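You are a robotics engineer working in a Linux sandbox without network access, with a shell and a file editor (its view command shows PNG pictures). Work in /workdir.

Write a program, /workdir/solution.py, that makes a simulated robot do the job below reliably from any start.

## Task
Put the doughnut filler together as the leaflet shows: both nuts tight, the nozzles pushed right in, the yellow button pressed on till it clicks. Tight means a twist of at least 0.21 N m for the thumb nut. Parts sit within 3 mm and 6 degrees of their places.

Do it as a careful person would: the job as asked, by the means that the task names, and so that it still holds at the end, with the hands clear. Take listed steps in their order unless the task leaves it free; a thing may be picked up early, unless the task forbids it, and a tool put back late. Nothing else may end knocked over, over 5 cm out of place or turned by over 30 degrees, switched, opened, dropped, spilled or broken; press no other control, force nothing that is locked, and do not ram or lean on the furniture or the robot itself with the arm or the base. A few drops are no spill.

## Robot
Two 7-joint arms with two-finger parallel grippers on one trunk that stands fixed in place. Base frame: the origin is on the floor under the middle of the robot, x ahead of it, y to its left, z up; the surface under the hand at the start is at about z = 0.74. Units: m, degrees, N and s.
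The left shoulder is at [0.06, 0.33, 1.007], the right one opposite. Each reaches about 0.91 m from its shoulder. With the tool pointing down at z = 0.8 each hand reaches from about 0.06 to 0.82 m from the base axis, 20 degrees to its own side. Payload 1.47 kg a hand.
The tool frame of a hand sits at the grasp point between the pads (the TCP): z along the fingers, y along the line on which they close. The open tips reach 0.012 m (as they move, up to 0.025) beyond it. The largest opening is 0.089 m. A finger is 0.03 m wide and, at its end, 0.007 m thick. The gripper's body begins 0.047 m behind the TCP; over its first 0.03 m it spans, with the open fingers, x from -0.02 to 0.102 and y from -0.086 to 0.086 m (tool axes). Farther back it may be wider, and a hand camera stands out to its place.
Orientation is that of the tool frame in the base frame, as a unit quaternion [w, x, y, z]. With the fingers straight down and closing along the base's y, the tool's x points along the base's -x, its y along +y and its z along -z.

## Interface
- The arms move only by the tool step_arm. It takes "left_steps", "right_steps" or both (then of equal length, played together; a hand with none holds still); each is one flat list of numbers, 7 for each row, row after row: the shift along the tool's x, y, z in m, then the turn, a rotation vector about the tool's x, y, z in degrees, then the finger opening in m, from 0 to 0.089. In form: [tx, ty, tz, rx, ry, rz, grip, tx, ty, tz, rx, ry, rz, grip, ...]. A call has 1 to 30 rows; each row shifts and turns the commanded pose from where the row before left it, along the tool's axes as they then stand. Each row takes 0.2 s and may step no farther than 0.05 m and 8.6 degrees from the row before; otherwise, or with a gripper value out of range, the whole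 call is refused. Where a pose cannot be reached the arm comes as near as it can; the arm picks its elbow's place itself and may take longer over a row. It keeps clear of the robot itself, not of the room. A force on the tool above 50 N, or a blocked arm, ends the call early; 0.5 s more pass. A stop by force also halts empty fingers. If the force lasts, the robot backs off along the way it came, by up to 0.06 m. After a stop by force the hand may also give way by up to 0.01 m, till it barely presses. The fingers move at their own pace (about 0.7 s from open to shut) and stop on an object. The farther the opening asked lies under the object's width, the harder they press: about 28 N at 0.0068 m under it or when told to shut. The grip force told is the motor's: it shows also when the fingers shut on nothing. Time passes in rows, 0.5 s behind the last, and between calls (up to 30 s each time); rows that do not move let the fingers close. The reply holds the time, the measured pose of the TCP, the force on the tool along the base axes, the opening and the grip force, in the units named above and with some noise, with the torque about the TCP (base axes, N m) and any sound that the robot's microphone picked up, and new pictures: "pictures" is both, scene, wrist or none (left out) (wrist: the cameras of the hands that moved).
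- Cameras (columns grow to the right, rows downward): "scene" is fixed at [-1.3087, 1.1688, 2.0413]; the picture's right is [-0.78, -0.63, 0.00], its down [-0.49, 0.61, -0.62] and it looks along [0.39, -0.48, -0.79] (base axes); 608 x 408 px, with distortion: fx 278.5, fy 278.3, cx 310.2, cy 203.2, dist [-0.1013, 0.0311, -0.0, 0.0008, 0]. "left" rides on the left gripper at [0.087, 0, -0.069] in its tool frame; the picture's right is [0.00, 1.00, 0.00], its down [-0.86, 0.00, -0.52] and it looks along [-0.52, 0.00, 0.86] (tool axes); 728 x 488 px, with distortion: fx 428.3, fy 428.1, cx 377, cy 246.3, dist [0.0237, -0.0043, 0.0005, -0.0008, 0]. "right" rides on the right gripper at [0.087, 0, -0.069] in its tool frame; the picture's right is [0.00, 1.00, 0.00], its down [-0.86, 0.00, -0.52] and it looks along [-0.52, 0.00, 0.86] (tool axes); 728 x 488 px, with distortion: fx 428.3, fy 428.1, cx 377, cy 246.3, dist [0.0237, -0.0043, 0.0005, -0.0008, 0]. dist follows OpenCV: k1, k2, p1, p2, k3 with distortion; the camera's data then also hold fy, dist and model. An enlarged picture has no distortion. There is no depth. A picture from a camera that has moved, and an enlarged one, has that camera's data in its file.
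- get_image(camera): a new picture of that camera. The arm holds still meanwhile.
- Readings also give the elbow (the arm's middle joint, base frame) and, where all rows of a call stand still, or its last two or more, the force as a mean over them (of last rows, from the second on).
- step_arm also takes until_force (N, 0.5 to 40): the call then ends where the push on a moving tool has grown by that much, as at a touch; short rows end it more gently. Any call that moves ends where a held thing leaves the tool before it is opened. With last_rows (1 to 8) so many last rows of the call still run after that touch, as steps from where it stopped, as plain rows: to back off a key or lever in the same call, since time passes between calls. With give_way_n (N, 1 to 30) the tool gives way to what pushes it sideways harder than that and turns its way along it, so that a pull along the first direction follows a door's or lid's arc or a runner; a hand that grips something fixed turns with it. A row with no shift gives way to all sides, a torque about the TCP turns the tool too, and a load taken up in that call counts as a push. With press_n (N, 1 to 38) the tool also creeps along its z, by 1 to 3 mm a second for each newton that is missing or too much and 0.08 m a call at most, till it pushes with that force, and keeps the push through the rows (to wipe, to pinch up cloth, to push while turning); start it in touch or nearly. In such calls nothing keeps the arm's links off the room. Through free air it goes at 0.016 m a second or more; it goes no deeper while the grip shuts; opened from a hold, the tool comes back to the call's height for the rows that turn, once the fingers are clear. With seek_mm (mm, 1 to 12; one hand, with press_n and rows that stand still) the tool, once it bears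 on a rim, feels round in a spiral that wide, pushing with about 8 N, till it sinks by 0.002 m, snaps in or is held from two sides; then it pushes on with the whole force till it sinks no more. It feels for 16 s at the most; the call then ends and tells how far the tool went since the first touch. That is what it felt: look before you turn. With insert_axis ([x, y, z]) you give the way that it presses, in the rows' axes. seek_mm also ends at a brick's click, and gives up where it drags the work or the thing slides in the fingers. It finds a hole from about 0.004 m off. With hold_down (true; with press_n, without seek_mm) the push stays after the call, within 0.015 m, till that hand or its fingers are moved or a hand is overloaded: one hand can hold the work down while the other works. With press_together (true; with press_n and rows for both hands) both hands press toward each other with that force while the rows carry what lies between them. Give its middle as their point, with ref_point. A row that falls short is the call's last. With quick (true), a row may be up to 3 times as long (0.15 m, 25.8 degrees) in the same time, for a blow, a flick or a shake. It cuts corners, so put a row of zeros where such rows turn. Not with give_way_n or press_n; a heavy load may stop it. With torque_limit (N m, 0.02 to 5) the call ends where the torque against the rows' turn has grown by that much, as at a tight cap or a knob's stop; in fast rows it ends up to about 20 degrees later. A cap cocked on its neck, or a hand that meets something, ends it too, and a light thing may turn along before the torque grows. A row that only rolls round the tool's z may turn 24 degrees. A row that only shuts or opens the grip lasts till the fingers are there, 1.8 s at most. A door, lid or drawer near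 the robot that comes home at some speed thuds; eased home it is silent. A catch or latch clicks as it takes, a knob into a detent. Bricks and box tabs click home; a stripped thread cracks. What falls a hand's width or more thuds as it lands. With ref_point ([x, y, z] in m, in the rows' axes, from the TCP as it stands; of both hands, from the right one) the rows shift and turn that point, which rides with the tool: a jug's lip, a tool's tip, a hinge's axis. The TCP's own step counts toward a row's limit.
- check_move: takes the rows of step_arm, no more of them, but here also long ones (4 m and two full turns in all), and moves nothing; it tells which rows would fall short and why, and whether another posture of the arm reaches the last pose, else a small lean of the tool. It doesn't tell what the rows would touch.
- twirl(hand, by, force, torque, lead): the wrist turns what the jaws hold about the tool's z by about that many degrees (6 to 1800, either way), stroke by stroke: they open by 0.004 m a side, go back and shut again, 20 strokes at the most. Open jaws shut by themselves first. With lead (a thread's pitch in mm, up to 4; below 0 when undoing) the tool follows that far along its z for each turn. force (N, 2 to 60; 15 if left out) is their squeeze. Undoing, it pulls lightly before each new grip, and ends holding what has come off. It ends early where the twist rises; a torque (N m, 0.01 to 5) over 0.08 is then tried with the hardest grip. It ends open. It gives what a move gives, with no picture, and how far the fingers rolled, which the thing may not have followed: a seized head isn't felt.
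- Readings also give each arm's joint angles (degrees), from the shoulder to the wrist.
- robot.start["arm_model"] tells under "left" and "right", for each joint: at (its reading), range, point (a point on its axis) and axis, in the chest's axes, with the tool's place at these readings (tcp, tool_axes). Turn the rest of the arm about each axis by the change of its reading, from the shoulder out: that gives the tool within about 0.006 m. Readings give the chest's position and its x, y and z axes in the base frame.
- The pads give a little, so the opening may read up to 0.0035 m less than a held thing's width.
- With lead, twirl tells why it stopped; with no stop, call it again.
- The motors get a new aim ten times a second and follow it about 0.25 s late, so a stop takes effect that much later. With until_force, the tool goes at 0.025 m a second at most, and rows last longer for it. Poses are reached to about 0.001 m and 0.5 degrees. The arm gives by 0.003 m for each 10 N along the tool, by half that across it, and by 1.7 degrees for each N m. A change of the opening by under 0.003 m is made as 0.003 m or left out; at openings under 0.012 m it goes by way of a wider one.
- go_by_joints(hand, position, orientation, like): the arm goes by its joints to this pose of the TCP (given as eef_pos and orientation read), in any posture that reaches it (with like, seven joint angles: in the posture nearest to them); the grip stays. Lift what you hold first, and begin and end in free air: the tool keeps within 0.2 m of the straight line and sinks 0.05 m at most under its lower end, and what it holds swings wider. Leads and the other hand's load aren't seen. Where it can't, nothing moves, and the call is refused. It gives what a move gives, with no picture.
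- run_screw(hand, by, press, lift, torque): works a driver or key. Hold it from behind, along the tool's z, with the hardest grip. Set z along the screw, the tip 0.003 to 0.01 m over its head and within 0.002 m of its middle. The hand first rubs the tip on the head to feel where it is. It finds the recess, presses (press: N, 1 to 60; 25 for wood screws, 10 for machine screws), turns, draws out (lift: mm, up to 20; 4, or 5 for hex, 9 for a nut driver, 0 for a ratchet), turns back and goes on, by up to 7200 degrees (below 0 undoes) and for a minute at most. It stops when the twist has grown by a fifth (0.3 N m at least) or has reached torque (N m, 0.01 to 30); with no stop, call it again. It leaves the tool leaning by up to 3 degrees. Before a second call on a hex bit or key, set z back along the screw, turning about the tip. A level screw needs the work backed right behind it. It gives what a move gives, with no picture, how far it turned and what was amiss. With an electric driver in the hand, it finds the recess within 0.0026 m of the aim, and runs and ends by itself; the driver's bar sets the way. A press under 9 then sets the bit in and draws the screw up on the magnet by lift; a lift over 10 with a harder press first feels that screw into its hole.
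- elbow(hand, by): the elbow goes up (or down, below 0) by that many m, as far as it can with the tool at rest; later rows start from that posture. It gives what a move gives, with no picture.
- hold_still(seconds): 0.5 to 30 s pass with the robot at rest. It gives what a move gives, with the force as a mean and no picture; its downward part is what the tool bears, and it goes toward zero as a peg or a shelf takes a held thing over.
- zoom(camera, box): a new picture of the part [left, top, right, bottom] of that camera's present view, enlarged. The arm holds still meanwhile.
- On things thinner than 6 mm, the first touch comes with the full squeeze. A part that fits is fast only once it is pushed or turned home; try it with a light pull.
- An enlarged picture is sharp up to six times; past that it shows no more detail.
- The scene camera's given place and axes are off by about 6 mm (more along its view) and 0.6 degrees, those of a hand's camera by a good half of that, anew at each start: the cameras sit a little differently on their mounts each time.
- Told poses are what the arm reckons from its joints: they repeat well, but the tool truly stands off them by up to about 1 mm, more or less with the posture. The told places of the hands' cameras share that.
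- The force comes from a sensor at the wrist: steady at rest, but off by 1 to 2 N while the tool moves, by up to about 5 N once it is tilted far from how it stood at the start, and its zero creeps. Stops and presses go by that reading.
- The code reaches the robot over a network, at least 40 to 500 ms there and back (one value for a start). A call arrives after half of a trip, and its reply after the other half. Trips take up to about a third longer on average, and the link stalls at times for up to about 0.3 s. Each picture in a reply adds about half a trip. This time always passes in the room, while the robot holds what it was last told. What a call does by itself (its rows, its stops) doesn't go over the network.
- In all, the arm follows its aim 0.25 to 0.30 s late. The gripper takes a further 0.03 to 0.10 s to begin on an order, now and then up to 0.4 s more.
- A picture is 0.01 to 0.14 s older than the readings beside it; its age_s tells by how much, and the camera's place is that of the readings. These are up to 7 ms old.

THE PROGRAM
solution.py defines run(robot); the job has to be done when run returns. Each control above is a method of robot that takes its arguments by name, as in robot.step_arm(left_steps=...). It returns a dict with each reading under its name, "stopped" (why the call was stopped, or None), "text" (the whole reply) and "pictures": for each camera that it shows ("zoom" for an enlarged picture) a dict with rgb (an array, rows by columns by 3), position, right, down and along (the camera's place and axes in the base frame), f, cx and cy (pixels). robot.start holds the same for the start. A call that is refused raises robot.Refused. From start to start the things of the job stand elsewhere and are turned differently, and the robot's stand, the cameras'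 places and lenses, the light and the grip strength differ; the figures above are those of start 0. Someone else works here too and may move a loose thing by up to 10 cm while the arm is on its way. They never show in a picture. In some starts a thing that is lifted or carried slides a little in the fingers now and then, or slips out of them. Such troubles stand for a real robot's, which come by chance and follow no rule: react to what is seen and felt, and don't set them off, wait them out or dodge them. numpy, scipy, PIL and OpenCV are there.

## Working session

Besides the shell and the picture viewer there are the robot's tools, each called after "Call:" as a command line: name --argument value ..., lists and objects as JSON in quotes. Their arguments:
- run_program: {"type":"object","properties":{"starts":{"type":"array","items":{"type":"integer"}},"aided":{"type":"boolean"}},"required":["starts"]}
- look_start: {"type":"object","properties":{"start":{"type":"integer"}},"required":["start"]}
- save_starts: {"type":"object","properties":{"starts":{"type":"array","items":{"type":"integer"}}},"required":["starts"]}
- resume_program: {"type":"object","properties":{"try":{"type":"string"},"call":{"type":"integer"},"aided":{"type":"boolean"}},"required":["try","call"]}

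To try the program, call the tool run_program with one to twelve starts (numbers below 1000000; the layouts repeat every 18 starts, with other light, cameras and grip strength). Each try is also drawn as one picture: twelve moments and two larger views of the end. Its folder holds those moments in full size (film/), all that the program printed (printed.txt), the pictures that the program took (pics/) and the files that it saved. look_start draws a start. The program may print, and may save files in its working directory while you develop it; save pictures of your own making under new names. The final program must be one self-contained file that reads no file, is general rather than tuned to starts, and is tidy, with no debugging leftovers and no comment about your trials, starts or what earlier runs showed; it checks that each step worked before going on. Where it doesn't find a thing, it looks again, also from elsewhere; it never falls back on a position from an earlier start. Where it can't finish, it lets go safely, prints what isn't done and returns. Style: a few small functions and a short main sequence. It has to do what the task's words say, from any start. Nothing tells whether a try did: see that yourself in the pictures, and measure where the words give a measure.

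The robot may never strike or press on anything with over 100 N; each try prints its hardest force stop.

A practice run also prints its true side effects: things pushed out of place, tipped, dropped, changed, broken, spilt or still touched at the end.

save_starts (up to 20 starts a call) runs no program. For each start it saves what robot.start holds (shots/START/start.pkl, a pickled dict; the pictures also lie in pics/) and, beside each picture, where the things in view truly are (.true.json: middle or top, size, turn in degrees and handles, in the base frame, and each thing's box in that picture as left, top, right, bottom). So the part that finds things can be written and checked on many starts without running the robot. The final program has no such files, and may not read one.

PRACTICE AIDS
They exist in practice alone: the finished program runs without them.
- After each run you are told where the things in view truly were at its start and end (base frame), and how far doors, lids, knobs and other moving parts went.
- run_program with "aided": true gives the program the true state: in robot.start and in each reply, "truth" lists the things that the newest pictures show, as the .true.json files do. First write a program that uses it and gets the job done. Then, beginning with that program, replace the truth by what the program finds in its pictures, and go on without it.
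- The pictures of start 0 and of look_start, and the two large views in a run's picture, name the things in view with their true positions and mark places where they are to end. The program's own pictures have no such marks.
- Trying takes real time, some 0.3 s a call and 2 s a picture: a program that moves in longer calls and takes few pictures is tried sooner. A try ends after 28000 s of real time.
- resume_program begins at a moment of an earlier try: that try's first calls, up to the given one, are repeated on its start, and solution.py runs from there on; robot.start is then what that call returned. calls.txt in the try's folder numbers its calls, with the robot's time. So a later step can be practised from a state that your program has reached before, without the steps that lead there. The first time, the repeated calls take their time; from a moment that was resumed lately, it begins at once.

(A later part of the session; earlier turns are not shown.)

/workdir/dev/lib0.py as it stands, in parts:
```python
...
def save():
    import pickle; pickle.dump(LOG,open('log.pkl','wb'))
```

View /workdir/dev/a.png

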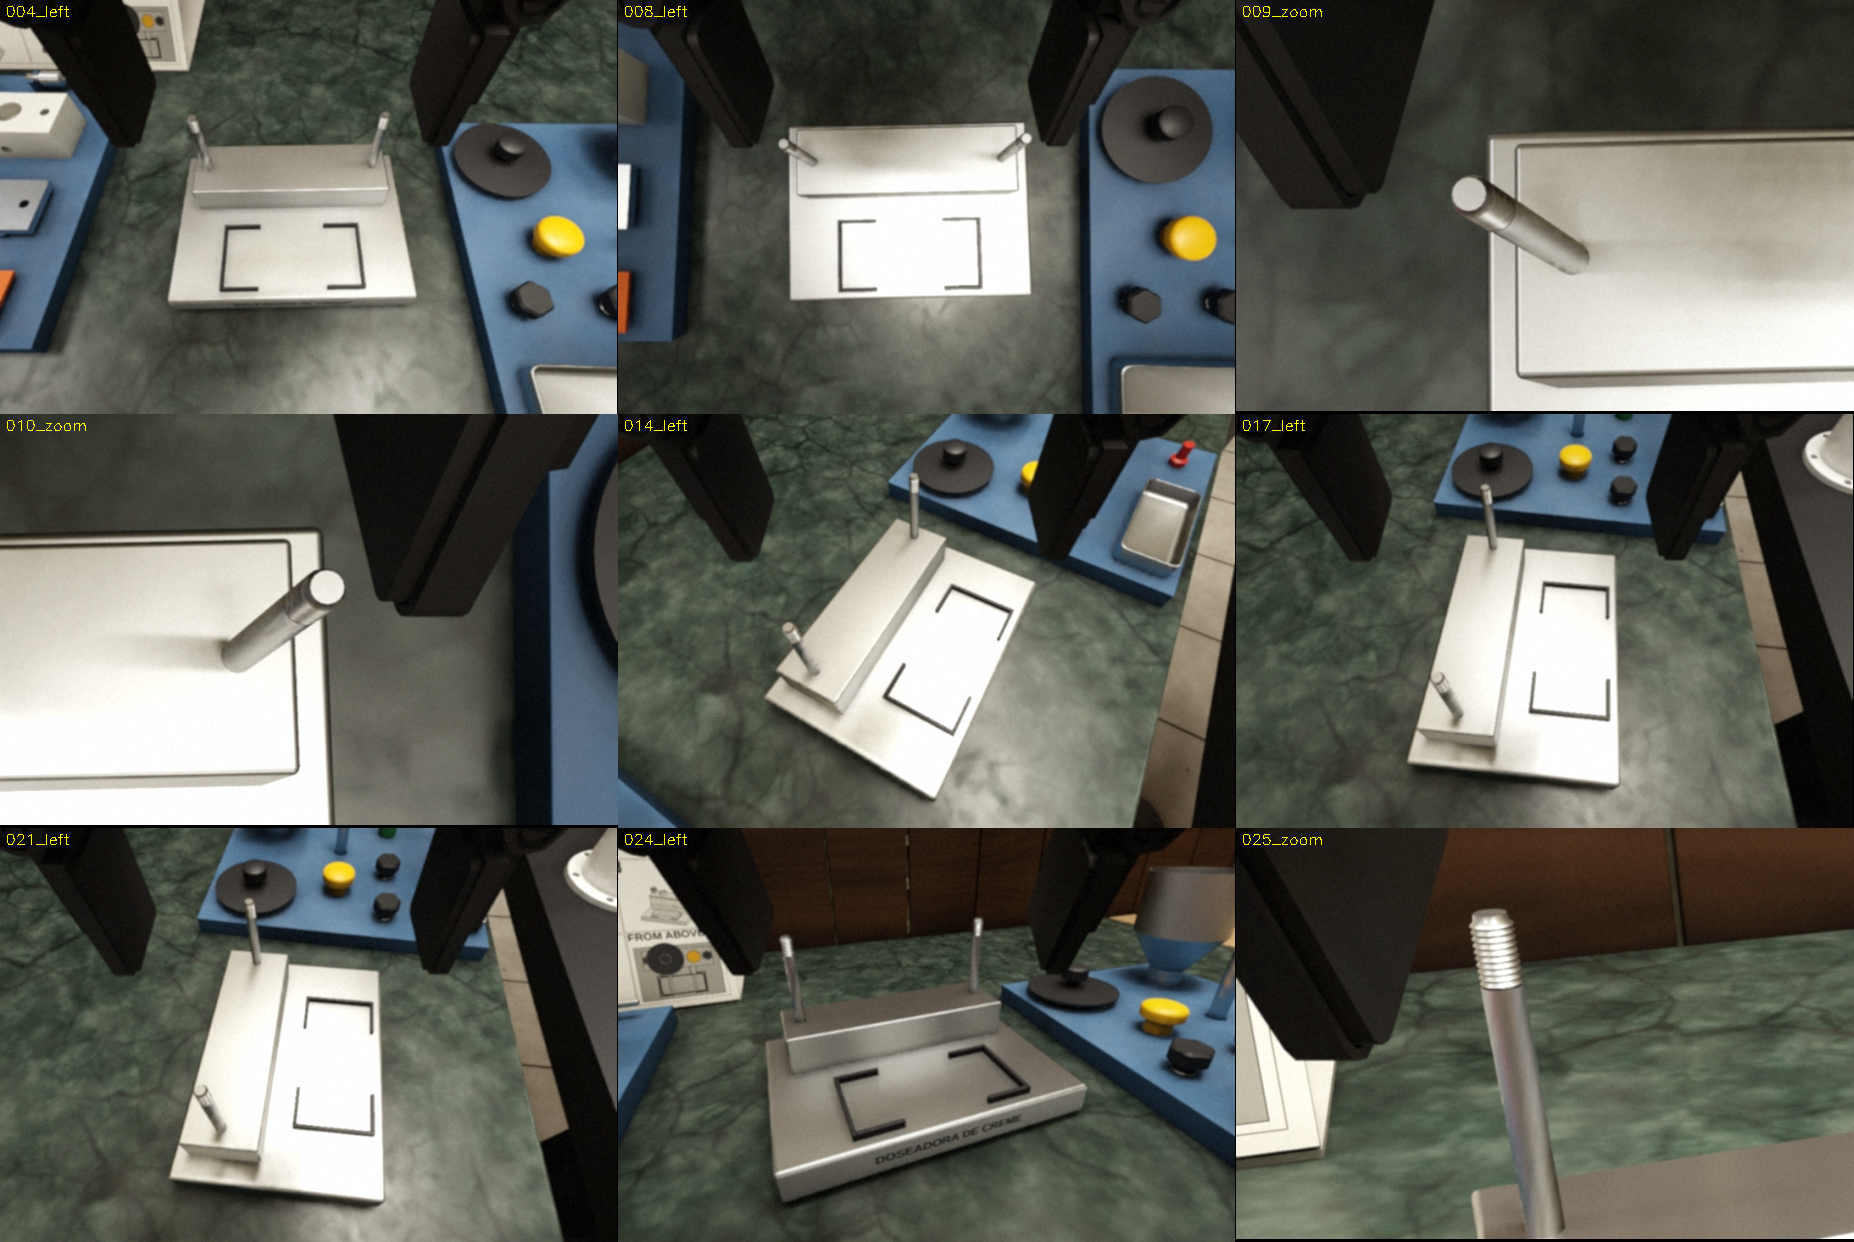

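View /workdir/dev/b.png

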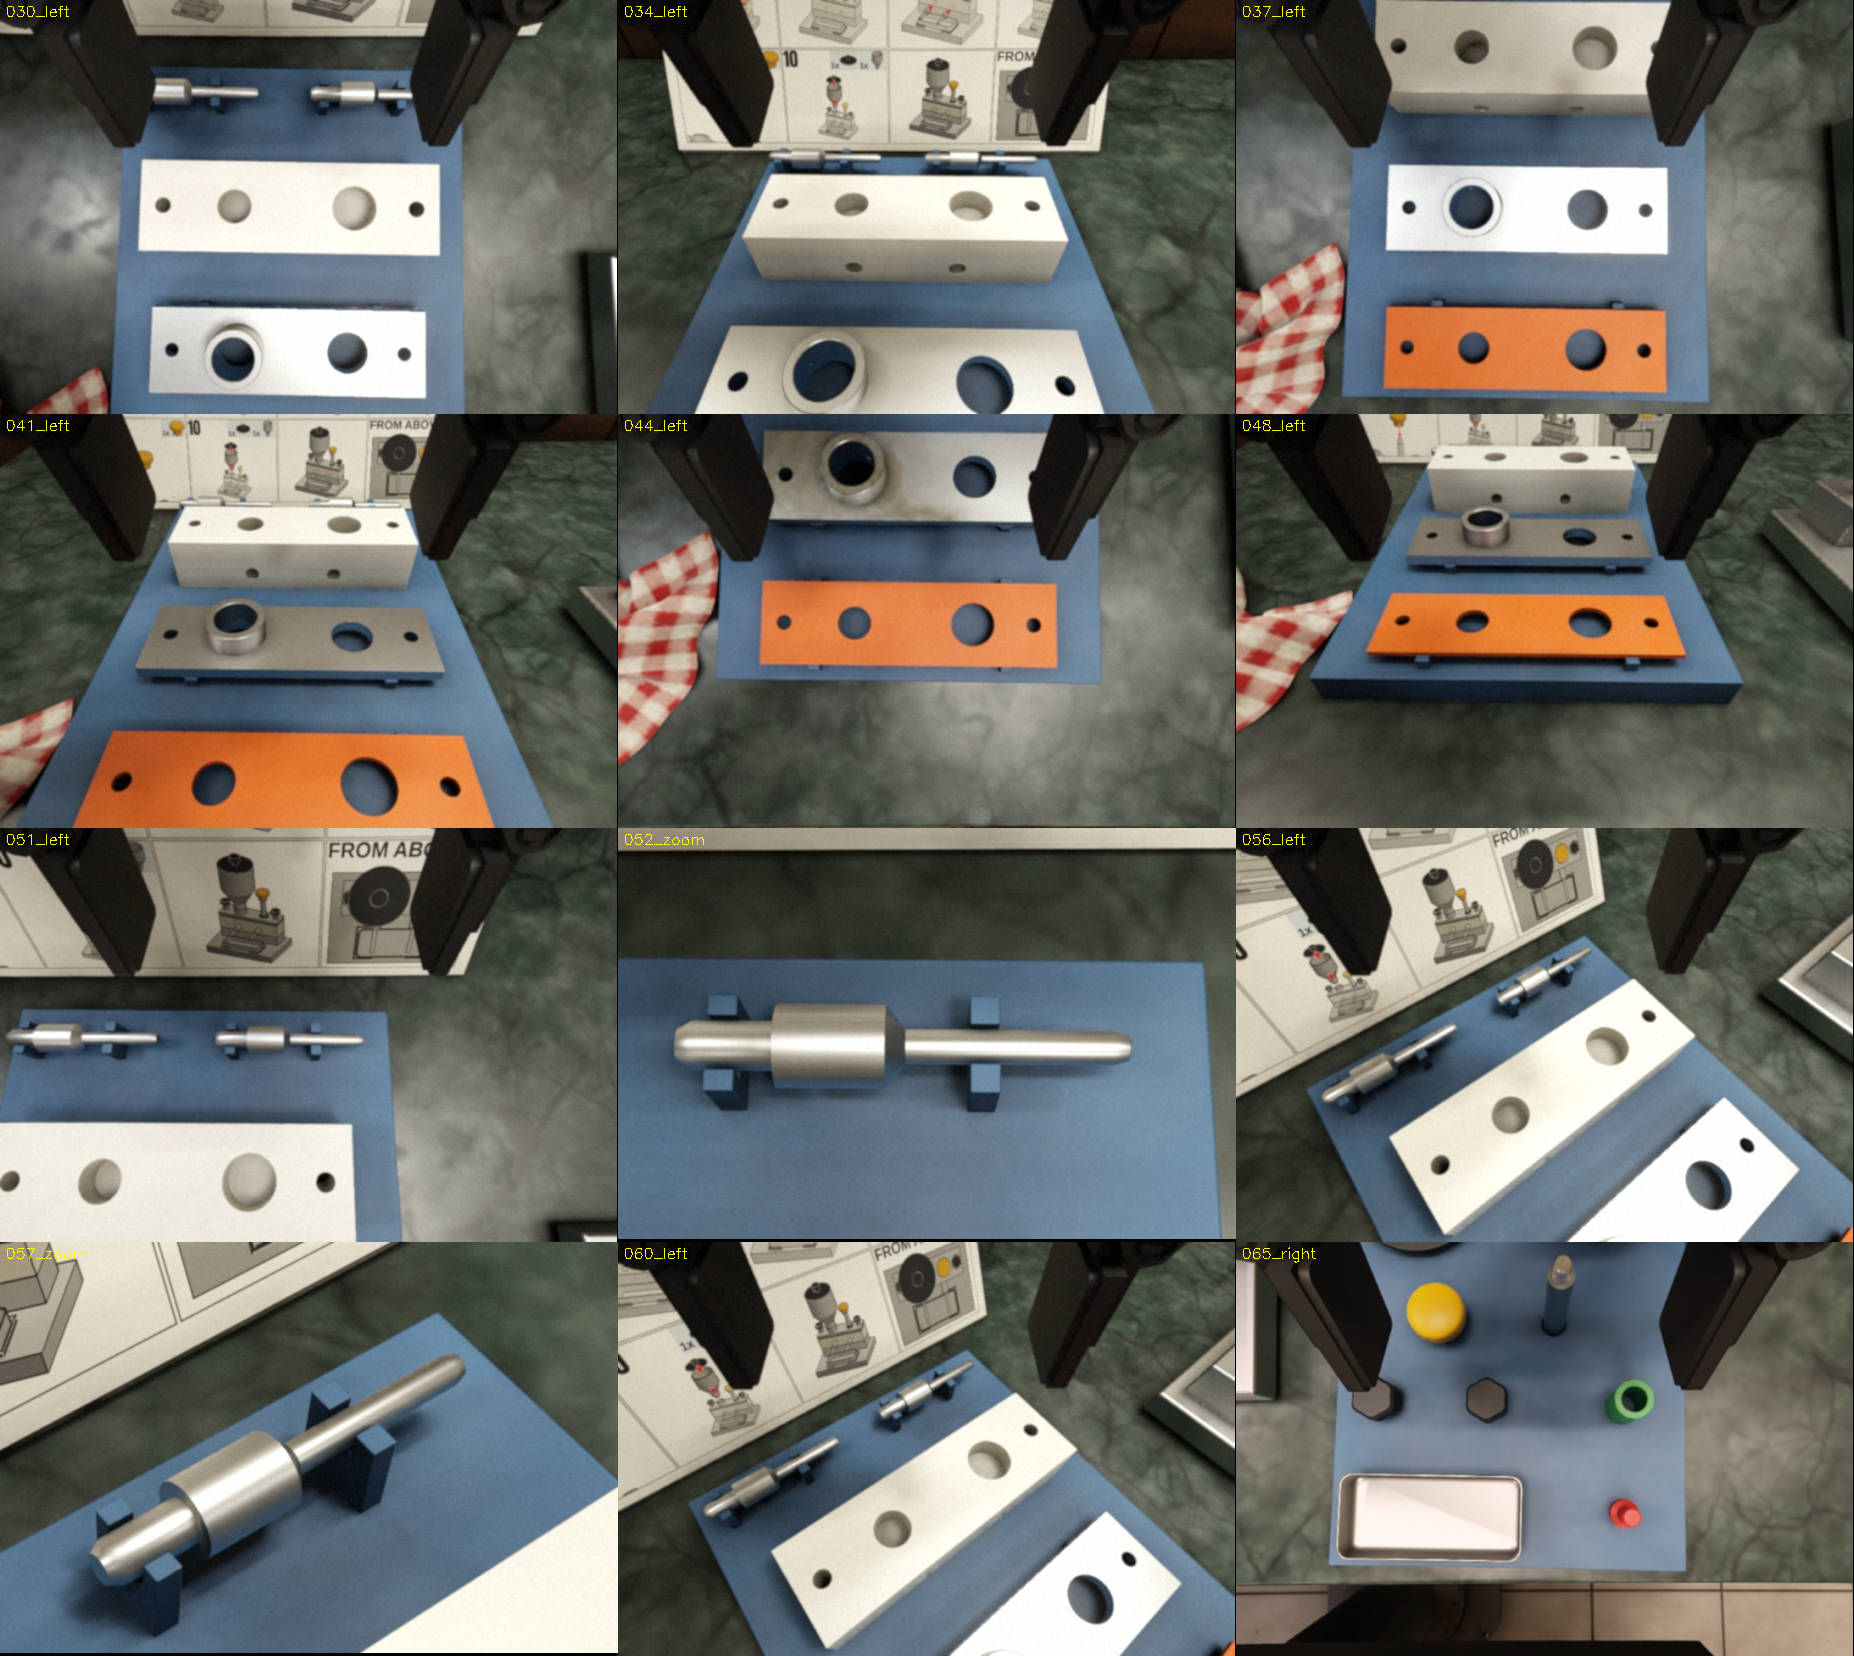

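View /workdir/dev/c.png

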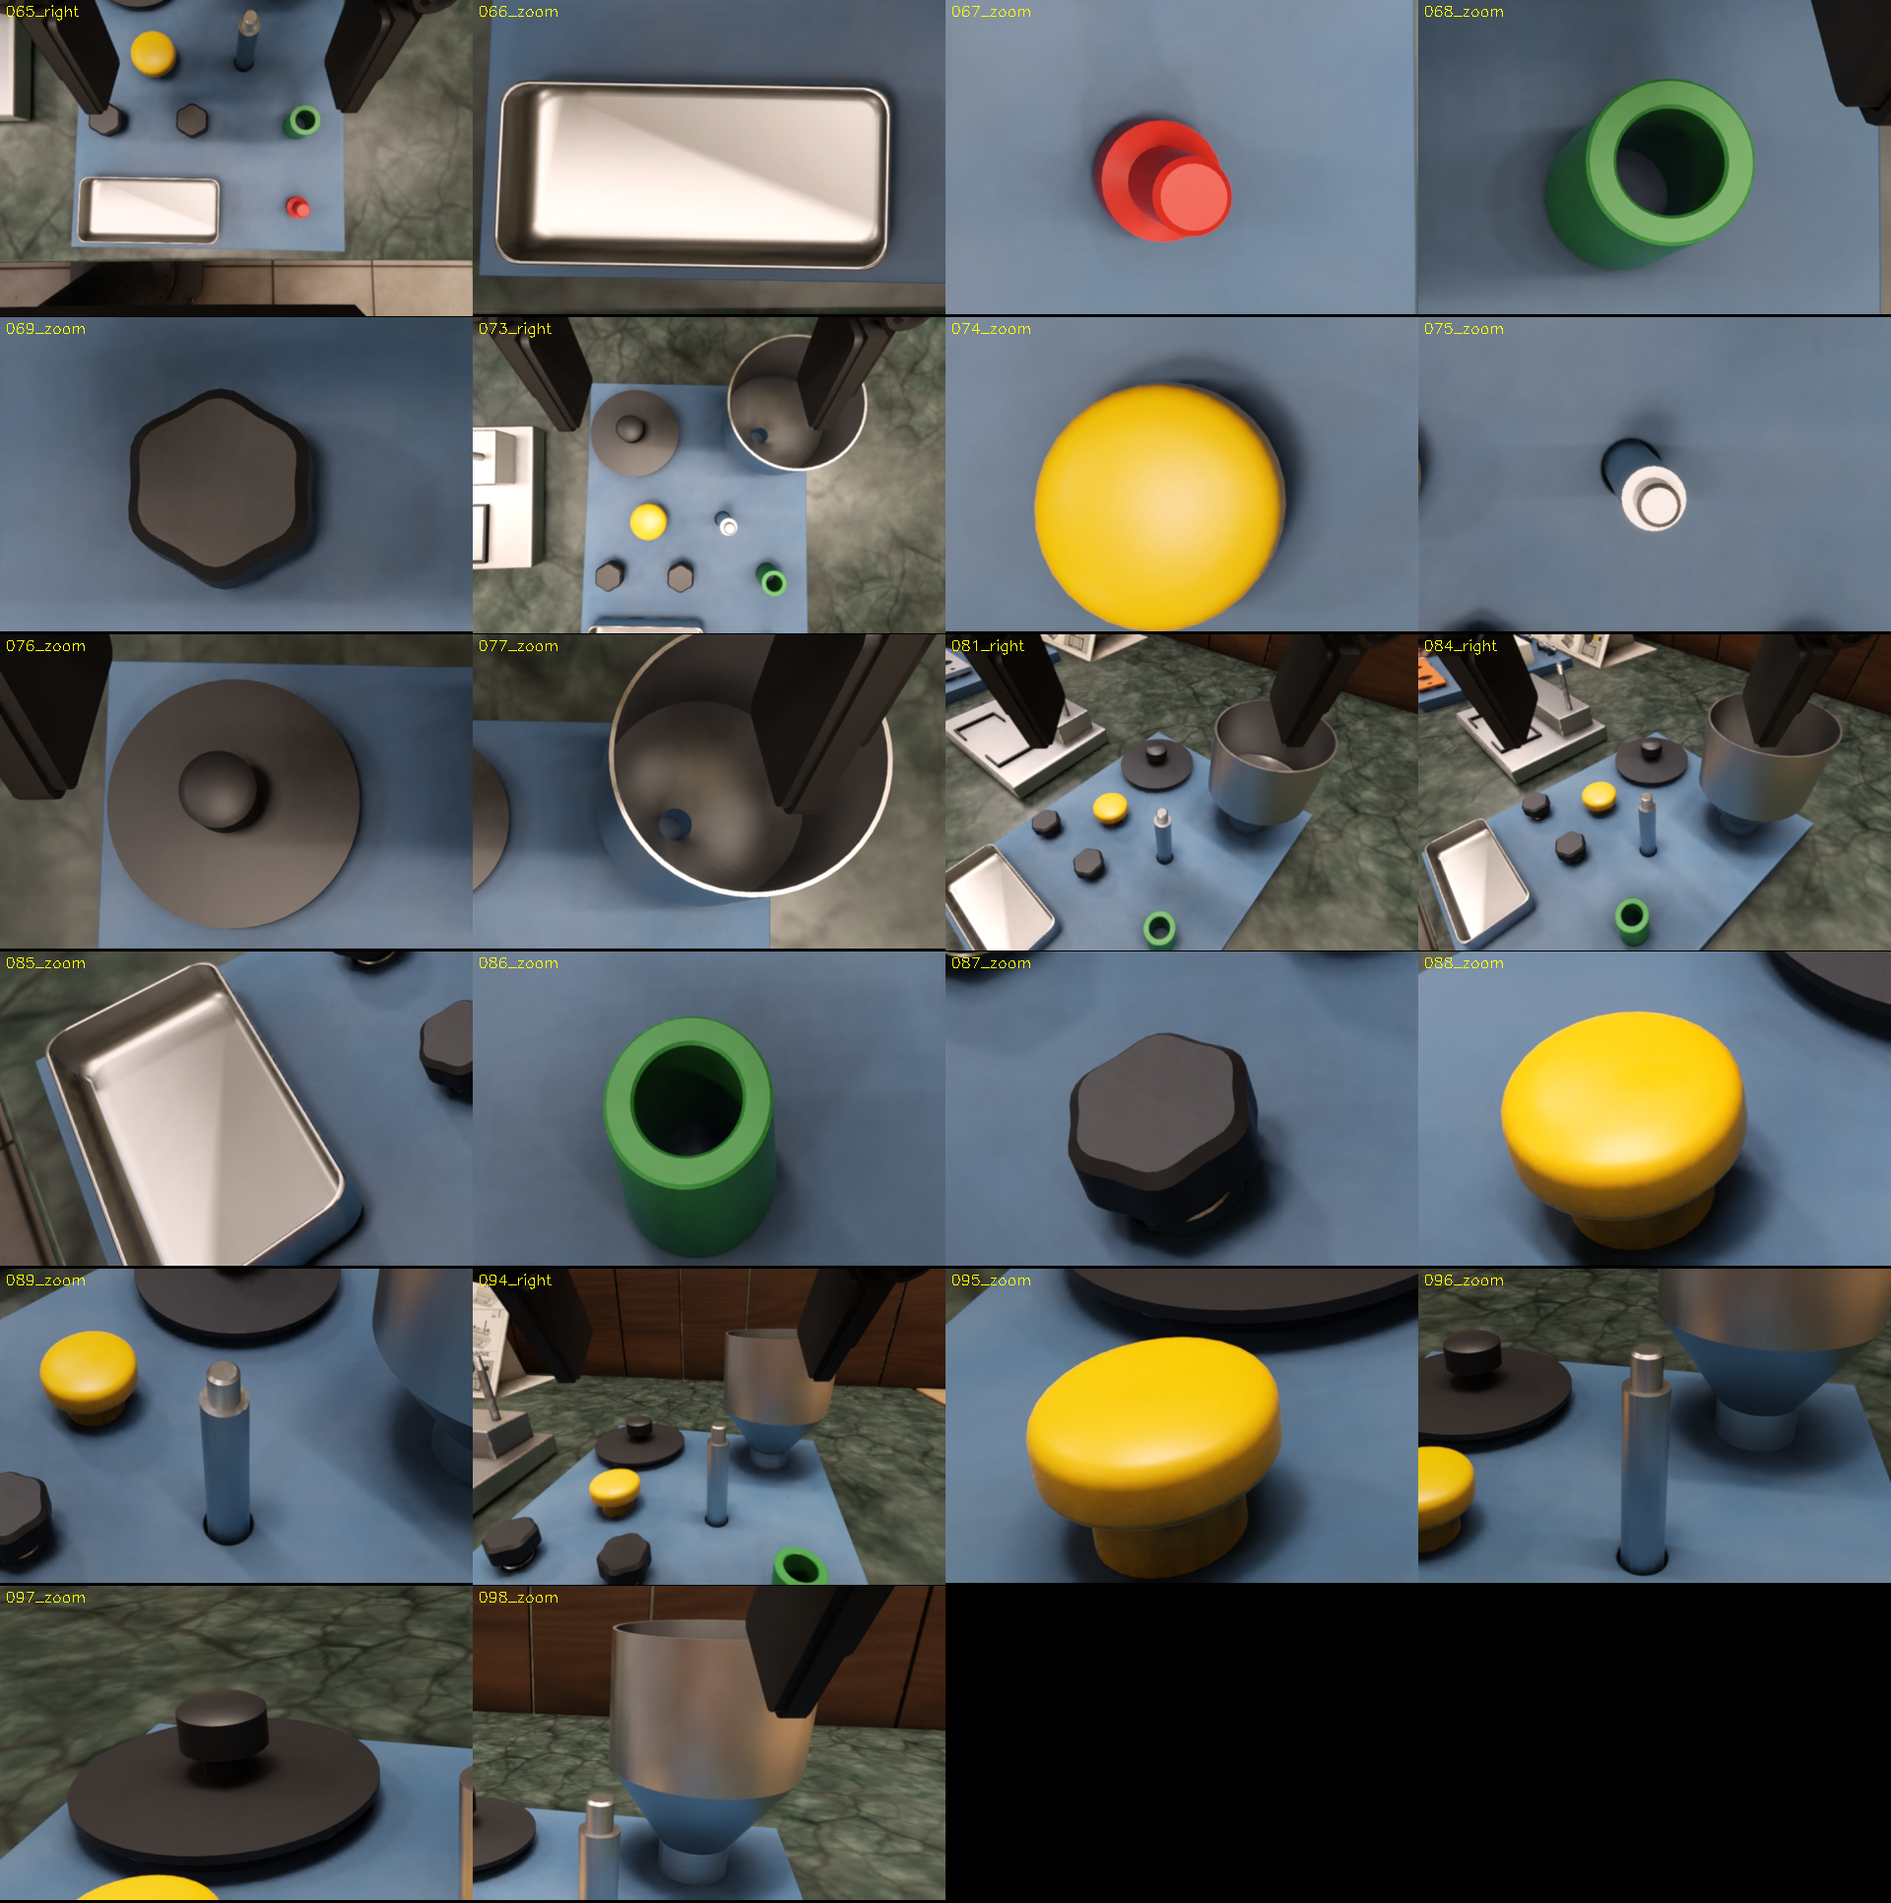

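```bash
cd /workdir; cat > dev/ba.py <<'E'
import numpy as np,cv2,pickle,sys
from scipy.spatial.transform import Rotation as Rot
from scipy.optimize import least_squares
class Cam:
    def __init__(s,pic,corr=np.zeros(6)):
        s.rgb=pic['rgb']; R=np.stack([pic['right'],pic['down'],pic['along']],1); R=Rot.from_matrix(R).as_matrix()
        s.p=pic['position']+R@corr[:3]; s.R=R@Rot.from_rotvec(corr[3:]).as_matrix()
        s.K=np.array([[pic['f'],0,pic['cx']],[0,pic.get('fy',pic['f']),pic['cy']],[0,0,1]]); s.d=np.array(pic.get('dist',np.zeros(5)),float)
    def proj(s,P):
        Q=(P-s.p)@s.R; x=Q[...,0]/Q[...,2]; y=Q[...,1]/Q[...,2]; r=x*x+y*y; k1,k2,p1,p2,k3=s.d
        g=1+k1*r+k2*r*r+k3*r**3
        return np.stack([s.K[0,0]*(x*g+2*p1*x*y+p2*(r+2*x*x))+s.K[0,2],s.K[1,1]*(y*g+p1*(r+2*y*y)+2*p2*x*y)+s.K[1,2]],-1)
    def norm(s,uv):
        n=cv2.undistortPoints(np.array(uv,float).reshape(-1,1,2),s.K,s.d).reshape(-1,2); return np.c_[n,np.ones(len(n))]
    def hit(s,uv,z):
        d=s.norm(uv)@s.R.T; return s.p+d*((z-s.p[2])/d[:,2])[:,None]
    def ortho(s,c,half,z,res):
        g=np.arange(-half,half,res); X,Y=np.meshgrid(c[0]-g,c[1]-g,indexing='ij')
        P=np.stack([X,Y,np.full_like(X,z)],-1); uv=s.proj(P).astype(np.float32)
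        Q=(P-s.p)@s.R; uv[(Q[...,2]<0.02)|(np.hypot(Q[...,0],Q[...,1])>1.3*Q[...,2])]=-9
        return cv2.remap(s.rgb,uv[...,0],uv[...,1],cv2.INTER_LINEAR),P
def feats(cam,z=0.74):
    c=cam.hit([[364,244]],z)[0]; im,P=cam.ortho(c,0.3,z,0.0008)
    g=cv2.cvtColor(im,cv2.COLOR_RGB2GRAY).astype(np.float32)+5
    g=np.log(g); g=cv2.GaussianBlur(g,(0,0),1.0)-cv2.GaussianBlur(g,(0,0),12); g=np.clip(128+g*400,0,255).astype(np.uint8)
    m=cv2.erode((im.sum(2)>0).astype(np.uint8),np.ones((15,15)))
    k,d=cv2.SIFT_create(1500).detectAndCompute(g,m)
    pt=np.array([a.pt for a in k]); W=np.c_[c[0]+0.3-pt[:,1]*0.0008,c[1]+0.3-pt[:,0]*0.0008,np.full(len(pt),z)]
    return W,cam.proj(W),d
if __name__=='__main__':
  LOG=pickle.load(open(sys.argv[1],'rb'))
  for hand in ['left','right']:
    E=[e for e in LOG if e['hand']==hand and not e['zoom']]
    for e in E[:2]:
        c=Cam(e['pic']); print('told mount',e['R'].T@(c.p-e['p']),Rot.from_matrix(e['R'].T@c.R).as_rotvec(degrees=True))
    cams=[Cam(e['pic']) for e in E]; F=[feats(c) for c in cams]; M=[]
    for i in range(len(E)):
        for j in range(i):
            m=cv2.BFMatcher().knnMatch(F[i][2],F[j][2],k=2)
            m=[(a.queryIdx,a.trainIdx) for a,b in m if a.distance<0.75*b.distance and np.linalg.norm(F[i][0][a.queryIdx]-F[j][0][a.trainIdx])<0.012]
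            if len(m)>10:
                m=np.array(m); M.append((i,j,cams[i].norm(F[i][1][m[:,0]]),cams[j].norm(F[j][1][m[:,1]])))
    print(hand,len(M),sum(len(m[2]) for m in M))
    def res(x,free):
        C=[Cam(e['pic'],x[:6]) for e in E]; out=[]
        if free:
            for k,c in enumerate(C): c.p=c.p+x[7+3*k:10+3*k]
            out.append(x[7:]/0.0004*0.0003*3)
        for i,j,a,b in M:
            da=a@C[i].R.T; db=b@C[j].R.T
            A=C[i].p+da*((x[6]-C[i].p[2])/da[:,2])[:,None]; B=C[j].p+db*((x[6]-C[j].p[2])/db[:,2])[:,None]
            out.append((A-B)[:,:2].ravel())
        return np.concatenate(out)
    for free in (0,1):
        x0=np.r_[np.zeros(6),0.74,np.zeros(3*len(E)*free)]
        r=least_squares(res,x0,loss='cauchy',f_scale=0.0005,args=(free,),x_scale=1e-3)
        print(np.round(r.x[:3]*1000,2),np.round(np.degrees(r.x[3:6]),3),r.x[6],'med',np.median(np.abs(r.fun))*1000, np.round(r.x[7:]*1000,1))
    np.save(f'dev/corr_{hand}.npy',r.x[:6])
E
python3 dev/ba.py runs/006_start13/log.pkl
```

```text
told mount [ 0.08553703  0.0004     -0.06842906] [-24.35503122 -24.44449026  87.45982425]
told mount [ 0.08525929  0.00012548 -0.06868427] [-24.33465805 -24.46169962  87.59451084]
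left 34 2042
[-4.74  0.73 -9.5 ] [-0.033 -0.122  0.259] 0.7400615423916501 med 0.3900059694201853 []
[-5.    0.99 -8.83] [ 0.058 -0.021  0.26 ] 0.7397681129095992 med 0.3066737166085298 [ 0.1 -0.3  0.8  0.   0.6  0.   0.3 -0.2  0.1 -0.  -0.1 -0.4  0.   0.3
 -0.4  0.   0.1 -0.1  0.  -0.   0.  -0.3 -0.1  0.3  0.4 -0.1  0.   0.
 -0.1  0.8 -0.1  0.1 -0.1  0.3  0.1  0.2 -0.2  0.1  0.  -0.4  0.  -0.1
 -0.4  0.  -0.1]
told mount [ 0.08659088 -0.00028951 -0.0699192 ] [-24.46407965 -24.39547734  87.48568788]
told mount [ 0.08654621 -0.0002     -0.06972355] [-24.3230978  -24.38914521  87.56105478]
right 3 700
[ 0.43  6.62 -2.58] [-0.233 -0.079  0.371] 0.7430023214470776 med 0.33359735233723375 []
[-39.84 -60.17 174.9 ] [-0.368 -0.426  0.371] 0.7840859096068443 med 0.00011571617730687933 [  0.    0.   -0.   -0.    0.   -0.   -0.    0.  -71.    0.   -0.  -50.6
   0.  -53.3   0. ]
```

```bash
cd /workdir; cat > dev/geo.py <<'E'
import sys; sys.path.insert(0,'dev')
from ba import *
LOG=pickle.load(open('runs/006_start13/log.pkl','rb'))
CORR={'left':np.r_[np.array([-5,1,-8.8])/1000,np.radians([0.058,-0.021,0.26])],'right':np.zeros(6)}
def Rz(a): return Rot.from_euler('z',a,degrees=True).as_matrix()
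def plane(cam,o,ex,ey,W,H,res=0.0003,grid=0.01):
    X,Y=np.meshgrid(np.arange(-W,W,res),np.arange(H,-H,-res))
    P=np.array(o)+X[...,None]*ex+Y[...,None]*ey; uv=cam.proj(P).astype(np.float32)
    im=cv2.remap(cam.rgb,uv[...,0],uv[...,1],cv2.INTER_CUBIC)[:,:,::-1].copy()
    for gx in np.arange(-np.floor(W/grid),np.floor(W/grid)+1):
        for gy in np.arange(-np.floor(H/grid),np.floor(H/grid)+1):
            cv2.circle(im,(int((gx*grid+W)/res),int((H-gy*grid)/res)),1 if gx*gy else 2,(0,0,255),-1)
    return im
if __name__=='__main__':
    for i,e in enumerate(LOG): print(i,e['hand'],e['zoom'],end='; ')
    R=Rz(-89); ims=[]
    for k in (1,4):
        cam=Cam(LOG[k]['pic'],CORR['left'])
        ims.append(np.hstack([plane(cam,[0.451,-0.006,z],R[:,0],R[:,1],0.12,0.09) for z in (0.76,0.79)]))
    cv2.imwrite('dev/a.png',np.vstack(ims))
E
python3 dev/geo.py
```

```text
0 left False; 1 left False; 2 left True; 3 left True; 4 left False; 5 left False; 6 left False; 7 left False; 8 left True; 9 left False; 10 left False; 11 left False; 12 left False; 13 left False; 14 left False; 15 left False; 16 left True; 17 left False; 18 left True; 19 left False; 20 right False; 21 right True; 22 right True; 23 right True; 24 right True; 25 right False; 26 right True; 27 right True; 28 right True; 29 right True; 30 right False; 31 right False; 32 right True; 33 right True; 34 right True; 35 right True; 36 right True; 37 right False; 38 right True; 39 right True; 40 right True; 41 right True; 
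```

View /workdir/dev/a.png

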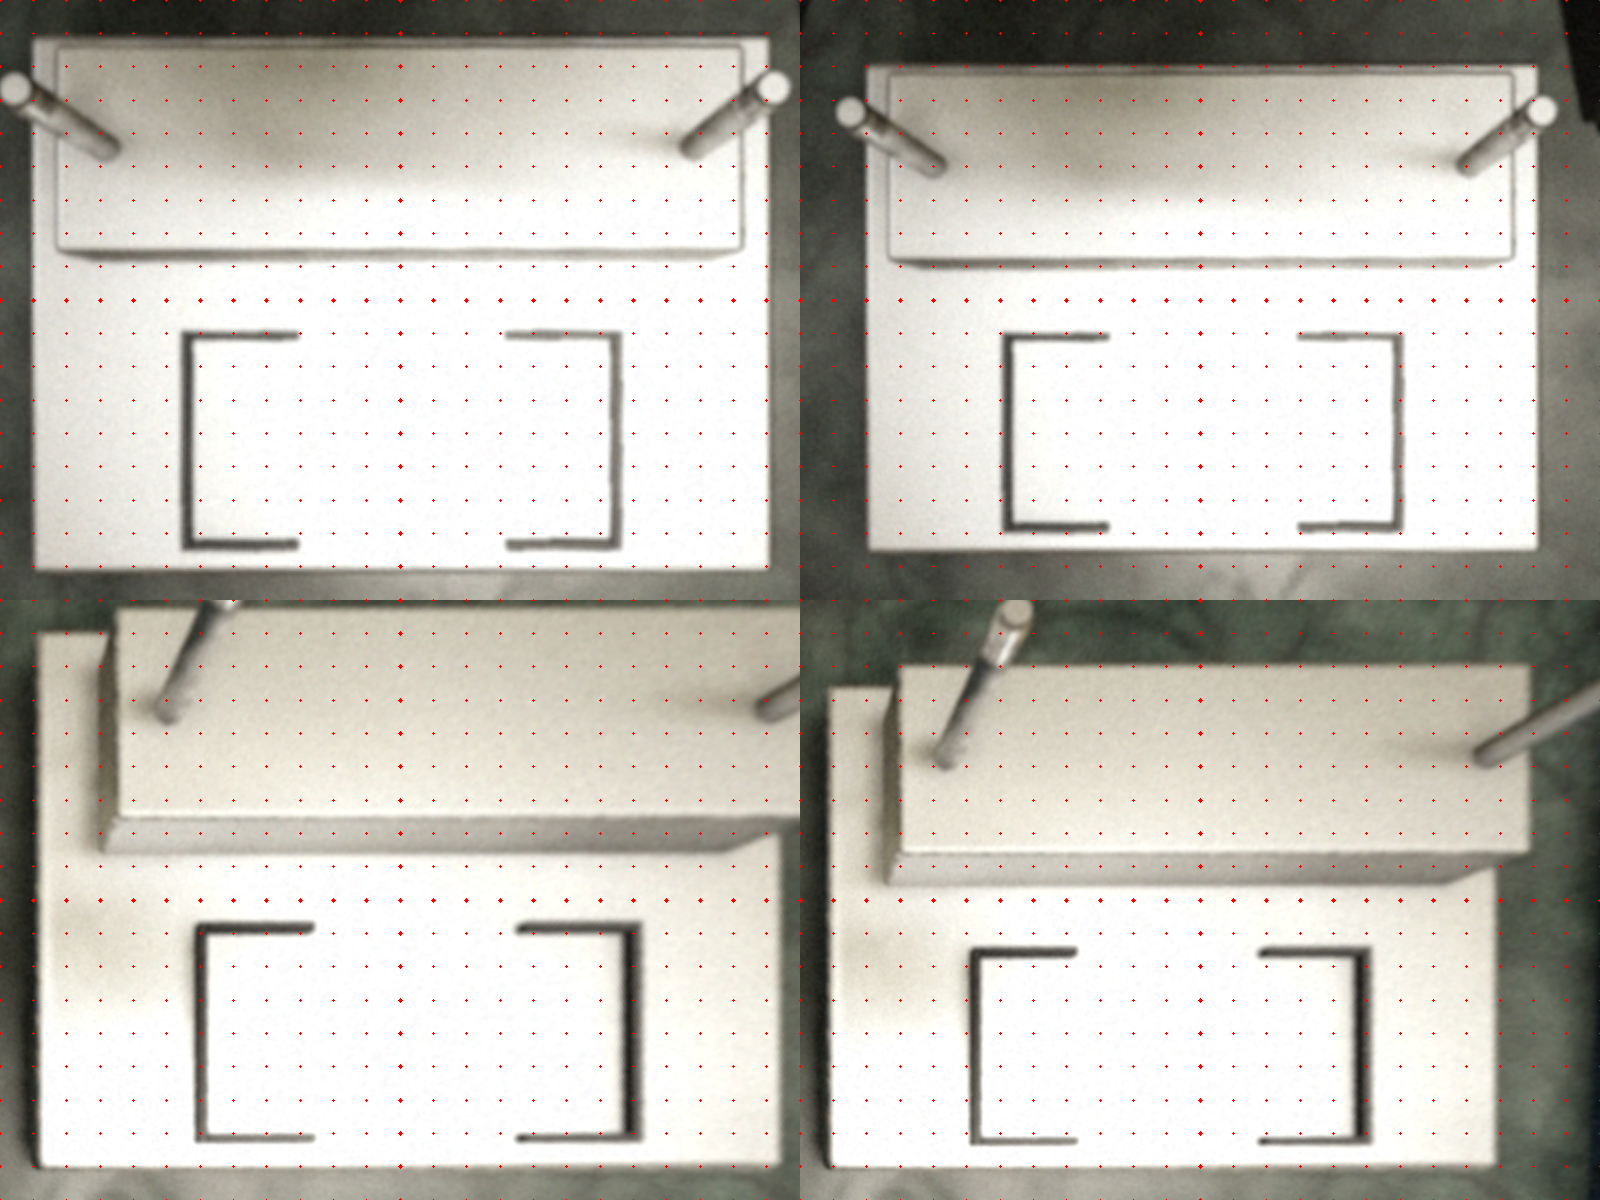

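```bash
cd /workdir; cat > dev/fitdims.py <<'E'
import sys; sys.path.insert(0,'dev')
from geo import *
from scipy.ndimage import map_coordinates
def seg(a,b,n=14):
    a,b=np.array(a,float),np.array(b,float); t=np.linspace(0.08,0.92,n)[:,None]
    return np.c_[a+(b-a)*t,np.tile((b-a)/np.linalg.norm(b-a),(n,1))]
def rect(cx,cy,l,w,z,n=14):
    c=[(cx-l/2,cy-w/2,z),(cx+l/2,cy-w/2,z),(cx+l/2,cy+w/2,z),(cx-l/2,cy+w/2,z)]
    return np.vstack([seg(c[i],c[(i+1)%4],n) for i in range(4)])
def circ(cx,cy,d,z,n=20):
    a=np.arange(n)*2*np.pi/n; return np.c_[cx+d/2*np.cos(a),cy+d/2*np.sin(a),0*a+z,-np.sin(a),np.cos(a),0*a]
def circy(cx,y,cz,d,n=20):
    a=np.arange(n)*2*np.pi/n; return np.c_[cx+d/2*np.cos(a),0*a+y,cz+d/2*np.sin(a),-np.sin(a),0*a,np.cos(a)]
def world(m,x,y,yaw):
    R=Rz(yaw); return (m[:,:3]@R.T+[x,y,0])/1000,m[:,3:]@R.T
def edges(cam,P,T,reach):
    uv=cam.proj(P); t=cam.proj(P+T*1e-4)-uv; t/=np.linalg.norm(t,axis=1)[:,None]; n=np.c_[-t[:,1],t[:,0]]
    s=np.arange(-reach,reach+.01,0.25); img=cv2.GaussianBlur(cam.rgb.astype(np.float32),(0,0),0.7)
    g=0
    for o in (-1,0,1):
        Q=uv[:,None]+n[:,None]*s[None,:,None]+t[:,None]*o
        g=g+np.stack([map_coordinates(img[...,c],[Q[...,1],Q[...,0]],order=3,mode='nearest',prefilter=False) for c in range(3)],-1)/3
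    d=np.linalg.norm(np.gradient(g,axis=1),axis=2)*4
    k=d.argmax(1); ok=(k>0)&(k<len(s)-1)&(d.max(1)>6)&(uv[:,0]>3)&(uv[:,0]<724)&(uv[:,1]>3)&(uv[:,1]<480)
    return uv+n*s[k][:,None],n,ok
def solve(model,D,views,hand,freecam=False,fixed=(),reaches=(6,4,3,2,2),shift=True):
    names=[k for k in D if k not in fixed]; x=np.r_[[D[k] for k in names],CORR[hand][:3]*1000,np.degrees(CORR[hand][3:]),np.zeros(3*len(views))]; n=len(names); xc=x[n:n+6].copy()
    def unpack(x):
        d=dict(D); d.update(zip(names,x)); cs=[]
        for i,k in enumerate(views):
            c=Cam(LOG[k]['pic'],np.r_[x[n:n+3]/1000,np.radians(x[n+3:n+6])]); c.p=c.p+x[n+6+3*i:n+9+3*i]/1000; cs.append(c)
        return d,cs
    for reach in reaches:
        d,cs=unpack(x); P,T=model(d); E=[edges(c,P,T,reach*c.K[0,0]**.5/20) for c in cs]
        def res(x):
            d,cs=unpack(x); P,T=model(d)
            return np.concatenate([((c.proj(P)-q)*nn).sum(1)[ok]*20/c.K[0,0]**.5 for c,(q,nn,ok) in zip(cs,E)]+[(x[n:n+6]-xc)*(0.01 if freecam else 100),x[n+6:]*(0.5 if shift else 100),(x[:n]-[D[k] for k in names])*0.02])
        r=least_squares(res,x,loss='soft_l1',f_scale=0.3); x=r.x
    d,cs=unpack(x); print({k:round(float(v),2) for k,v in d.items()},'cam',np.round(x[n:n+6],2),'med',np.round(np.median(abs(r.fun)),2)); print('  shifts',np.round(x[n+6:],1))
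    P,T=model(d); ims=[]
    for c in cs:
        im=cv2.resize(c.rgb[:,:,::-1],None,fx=3,fy=3,interpolation=cv2.INTER_CUBIC); uv=c.proj(P)*3+1
        for u in uv: cv2.circle(im,tuple(int(a) for a in np.round(u)),1,(0,0,255),-1)
        a=np.maximum(uv.min(0)-30,0).astype(int); b=(uv.max(0)+30).astype(int); im=im[a[1]:b[1],a[0]:b[0]]
        k=min(900/im.shape[1],600/im.shape[0]); im=cv2.resize(im,None,fx=k,fy=k,interpolation=cv2.INTER_AREA); cv=np.zeros((601,901,3),np.uint8); cv[:im.shape[0],:im.shape[1]]=im; ims.append(cv)
    if len(ims)%2: ims.append(ims[0]*0)
    cv2.imwrite('dev/a.png',np.vstack([np.hstack(ims[i:i+2]) for i in range(0,min(len(ims),6),2)]))
    return d,x[n:n+6]
if __name__=='__main__':
    def base(d):
        m=[rect(0,0,d['L'],d['W'],d['h1']),rect(0,d['yc'],d['l'],d['w'],d['h2']),circ(d['sx'],d['yc'],d['sd'],d['h3']),circ(-d['sx'],d['yc'],d['sd'],d['h3'])]
        return world(np.vstack(m),d['x'],d['y'],d['yaw'])
    d,c=solve(base,dict(x=451,y=-6,yaw=-89,L=220,W=160,h1=759,yc=40,l=187,w=56,h2=787,sx=78,sd=6.5,h3=867),[0,1,2,3,4,5,6,7,8],'left',True)
    CORR['left']=np.r_[c[:3]/1000,np.radians(c[3:])]
    def blk(d):
        z=d['z']; m=[rect(0,0,d['L'],d['W'],z),circ(d['s1'],0,d['d1'],z),circ(d['s2'],0,d['d2'],z),circ(d['s3'],0,d['d3'],z),circ(d['s4'],0,d['d4'],z)]
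        if 'pz' in d: m+=[circy(d['p1'],-d['W']/2,d['pz'],d['pd']),circy(d['p2'],-d['W']/2,d['pz'],d['pd'])]
        if 'cz' in d: m[2]=circ(d['s2'],0,d['d2'],d['cz']); m.append(circ(d['s2'],0,d['cd'],d['cz']))
        return world(np.vstack(m),d['x'],d['y'],d['yaw'])
    solve(blk,dict(x=560,y=329,yaw=-91,L=184,W=56,z=804,s1=-78,d1=10,s2=-34,d2=21,s3=40,d3=27,s4=78,d4=10),[9,10,17,19],'left')
    solve(blk,dict(x=560,y=329,yaw=-91,L=184,W=56,z=804,s1=-78,d1=10,s2=-34,d2=21,s3=40,d3=27,s4=78,d4=10,p1=-32,p2=32,pz=776,pd=10),[10,12,14],'left')
    solve(blk,dict(x=372,y=332,yaw=-91,L=184,W=52,z=773,s1=-78,d1=10,s2=-34,d2=21,s3=40,d3=27,s4=78,d4=10),[11,13,14],'left')
    solve(blk,dict(x=464,y=331,yaw=-91,L=184,W=56,z=778,s1=-78,d1=10,s2=-34,d2=27,s3=40,d3=27,s4=78,d4=10,cz=794,cd=36),[9,11,12,14],'left')
E
python3 dev/fitdims.py
```

```text
{'x': 448.89, 'y': -6.22, 'yaw': -88.64, 'L': 210.13, 'W': 151.38, 'h1': 765.53, 'yc': 39.09, 'l': 176.26, 'w': 52.31, 'h2': 796.91, 'sx': 75.51, 'sd': 5.95, 'h3': 862.77} cam [-6.01  0.09  2.14  0.09  0.1  -0.01] med 0.23
  shifts [ 0.1 -0.3  0.2  0.   0.6  0.3 -0.3  0.1  1.6  0.3  0.3 -0.8  0.2 -0.5
 -0.  -0.1 -0.  -0.1 -0.1  0.2 -0.1  0.8 -0.1 -0.7 -1.1 -0.2  0.1]
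{'x': 560.12, 'y': 326.91, 'yaw': -90.64, 'L': 188.62, 'W': 53.7, 'z': 801.97, 's1': -75.84, 'd1': 8.68, 's2': -33.84, 'd2': 19.8, 's3': 36.82, 'd3': 25.56, 's4': 73.18, 'd4': 8.44} cam [-6.01  0.09  2.14  0.09  0.1  -0.01] med 0.09
  shifts [ 1.5 -0.2 -0.2  0.   0.1  0.6 -0.3 -0.  -0.2 -0.3  0.1 -0.1]
{'x': 549.83, 'y': 327.27, 'yaw': -90.54, 'L': 175.23, 'W': 50.15, 'z': 807.96, 's1': -77.6, 'd1': 14.29, 's2': -31.64, 'd2': 18.28, 's3': 34.2, 'd3': 23.67, 's4': 74.77, 'd4': 15.24, 'p1': -29.75, 'p2': 27.02, 'pz': 783.72, 'pd': 8.75} cam [-6.01  0.09  2.14  0.09  0.1  -0.01] med 0.19
  shifts [ 0.5  0.8 -3.9 -2.5 -0.3  0.1  0.2 -0.3  0.8]
{'x': 373.5, 'y': 331.13, 'yaw': -90.64, 'L': 178.31, 'W': 50.72, 'z': 769.07, 's1': -75.4, 'd1': 8.35, 's2': -32.86, 'd2': 19.57, 's3': 38.6, 'd3': 25.73, 's4': 75.36, 'd4': 8.23} cam [-6.01  0.09  2.14  0.09  0.1  -0.01] med 0.08
  shifts [-0.4  0.1 -0.2  2.8 -0.1  0.2 -0.3  0.   0. ]
{'x': 464.21, 'y': 329.69, 'yaw': -90.68, 'L': 180.93, 'W': 55.43, 'z': 771.35, 's1': -85.53, 'd1': 10.28, 's2': -35.34, 'd2': 27.61, 's3': 39.2, 'd3': 26.03, 's4': 76.49, 'd4': 8.35, 'cz': 787.75, 'cd': 30.33} cam [-6.01  0.09  2.14  0.09  0.1  -0.01] med 0.16
  shifts [-0.6  0.   0.5  1.3 -0.4  0.4 -3.9 -0.2 -0.1  0.8  0.9 -2.2]
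```

```bash
cd /workdir; cat > dev/f2.py <<'E'
import sys; sys.path.insert(0,'dev')
from fitdims import *
def base(d):
    m=[rect(0,0,d['L'],d['W'],d['h1'],30)]
    if 'l' in d: m+=[rect(0,d['yc'],d['l'],d['w'],d['h2']),circ(d['sx'],d['yc'],d['sd'],d['h3']),circ(-d['sx'],d['yc'],d['sd'],d['h3'])]
    return world(np.vstack(m),d['x'],d['y'],d['yaw'])
d,c=solve(base,dict(x=451,y=-6,yaw=-89,L=220,W=160,h1=759),[0,1,4,5,6,7],'left',False,fixed=('L','W'),reaches=(),) if 0 else (0,0)
import fitdims
D=dict(x=451,y=-6,yaw=-89,L=220,W=160,h1=759,yc=40,l=187,w=56,h2=787,sx=78,sd=6.5,h3=867)
solve(base,D,[0,1,4,5,6,7],'left',False,fixed=list(D),reaches=(2,),shift=False)
E
python3 dev/f2.py
```

```text
{'x': 451.0, 'y': -6.0, 'yaw': -89.0, 'L': 220.0, 'W': 160.0, 'h1': 759.0, 'yc': 40.0, 'l': 187.0, 'w': 56.0, 'h2': 787.0, 'sx': 78.0, 'sd': 6.5, 'h3': 867.0} cam [-5.    1.   -8.8  -0.01  0.    0.26] med 0.63
  shifts [ 0. -0. -0.  0. -0. -0. -0.  0.  0.  0.  0.  0.  0.  0. -0.  0. -0. -0.]
```

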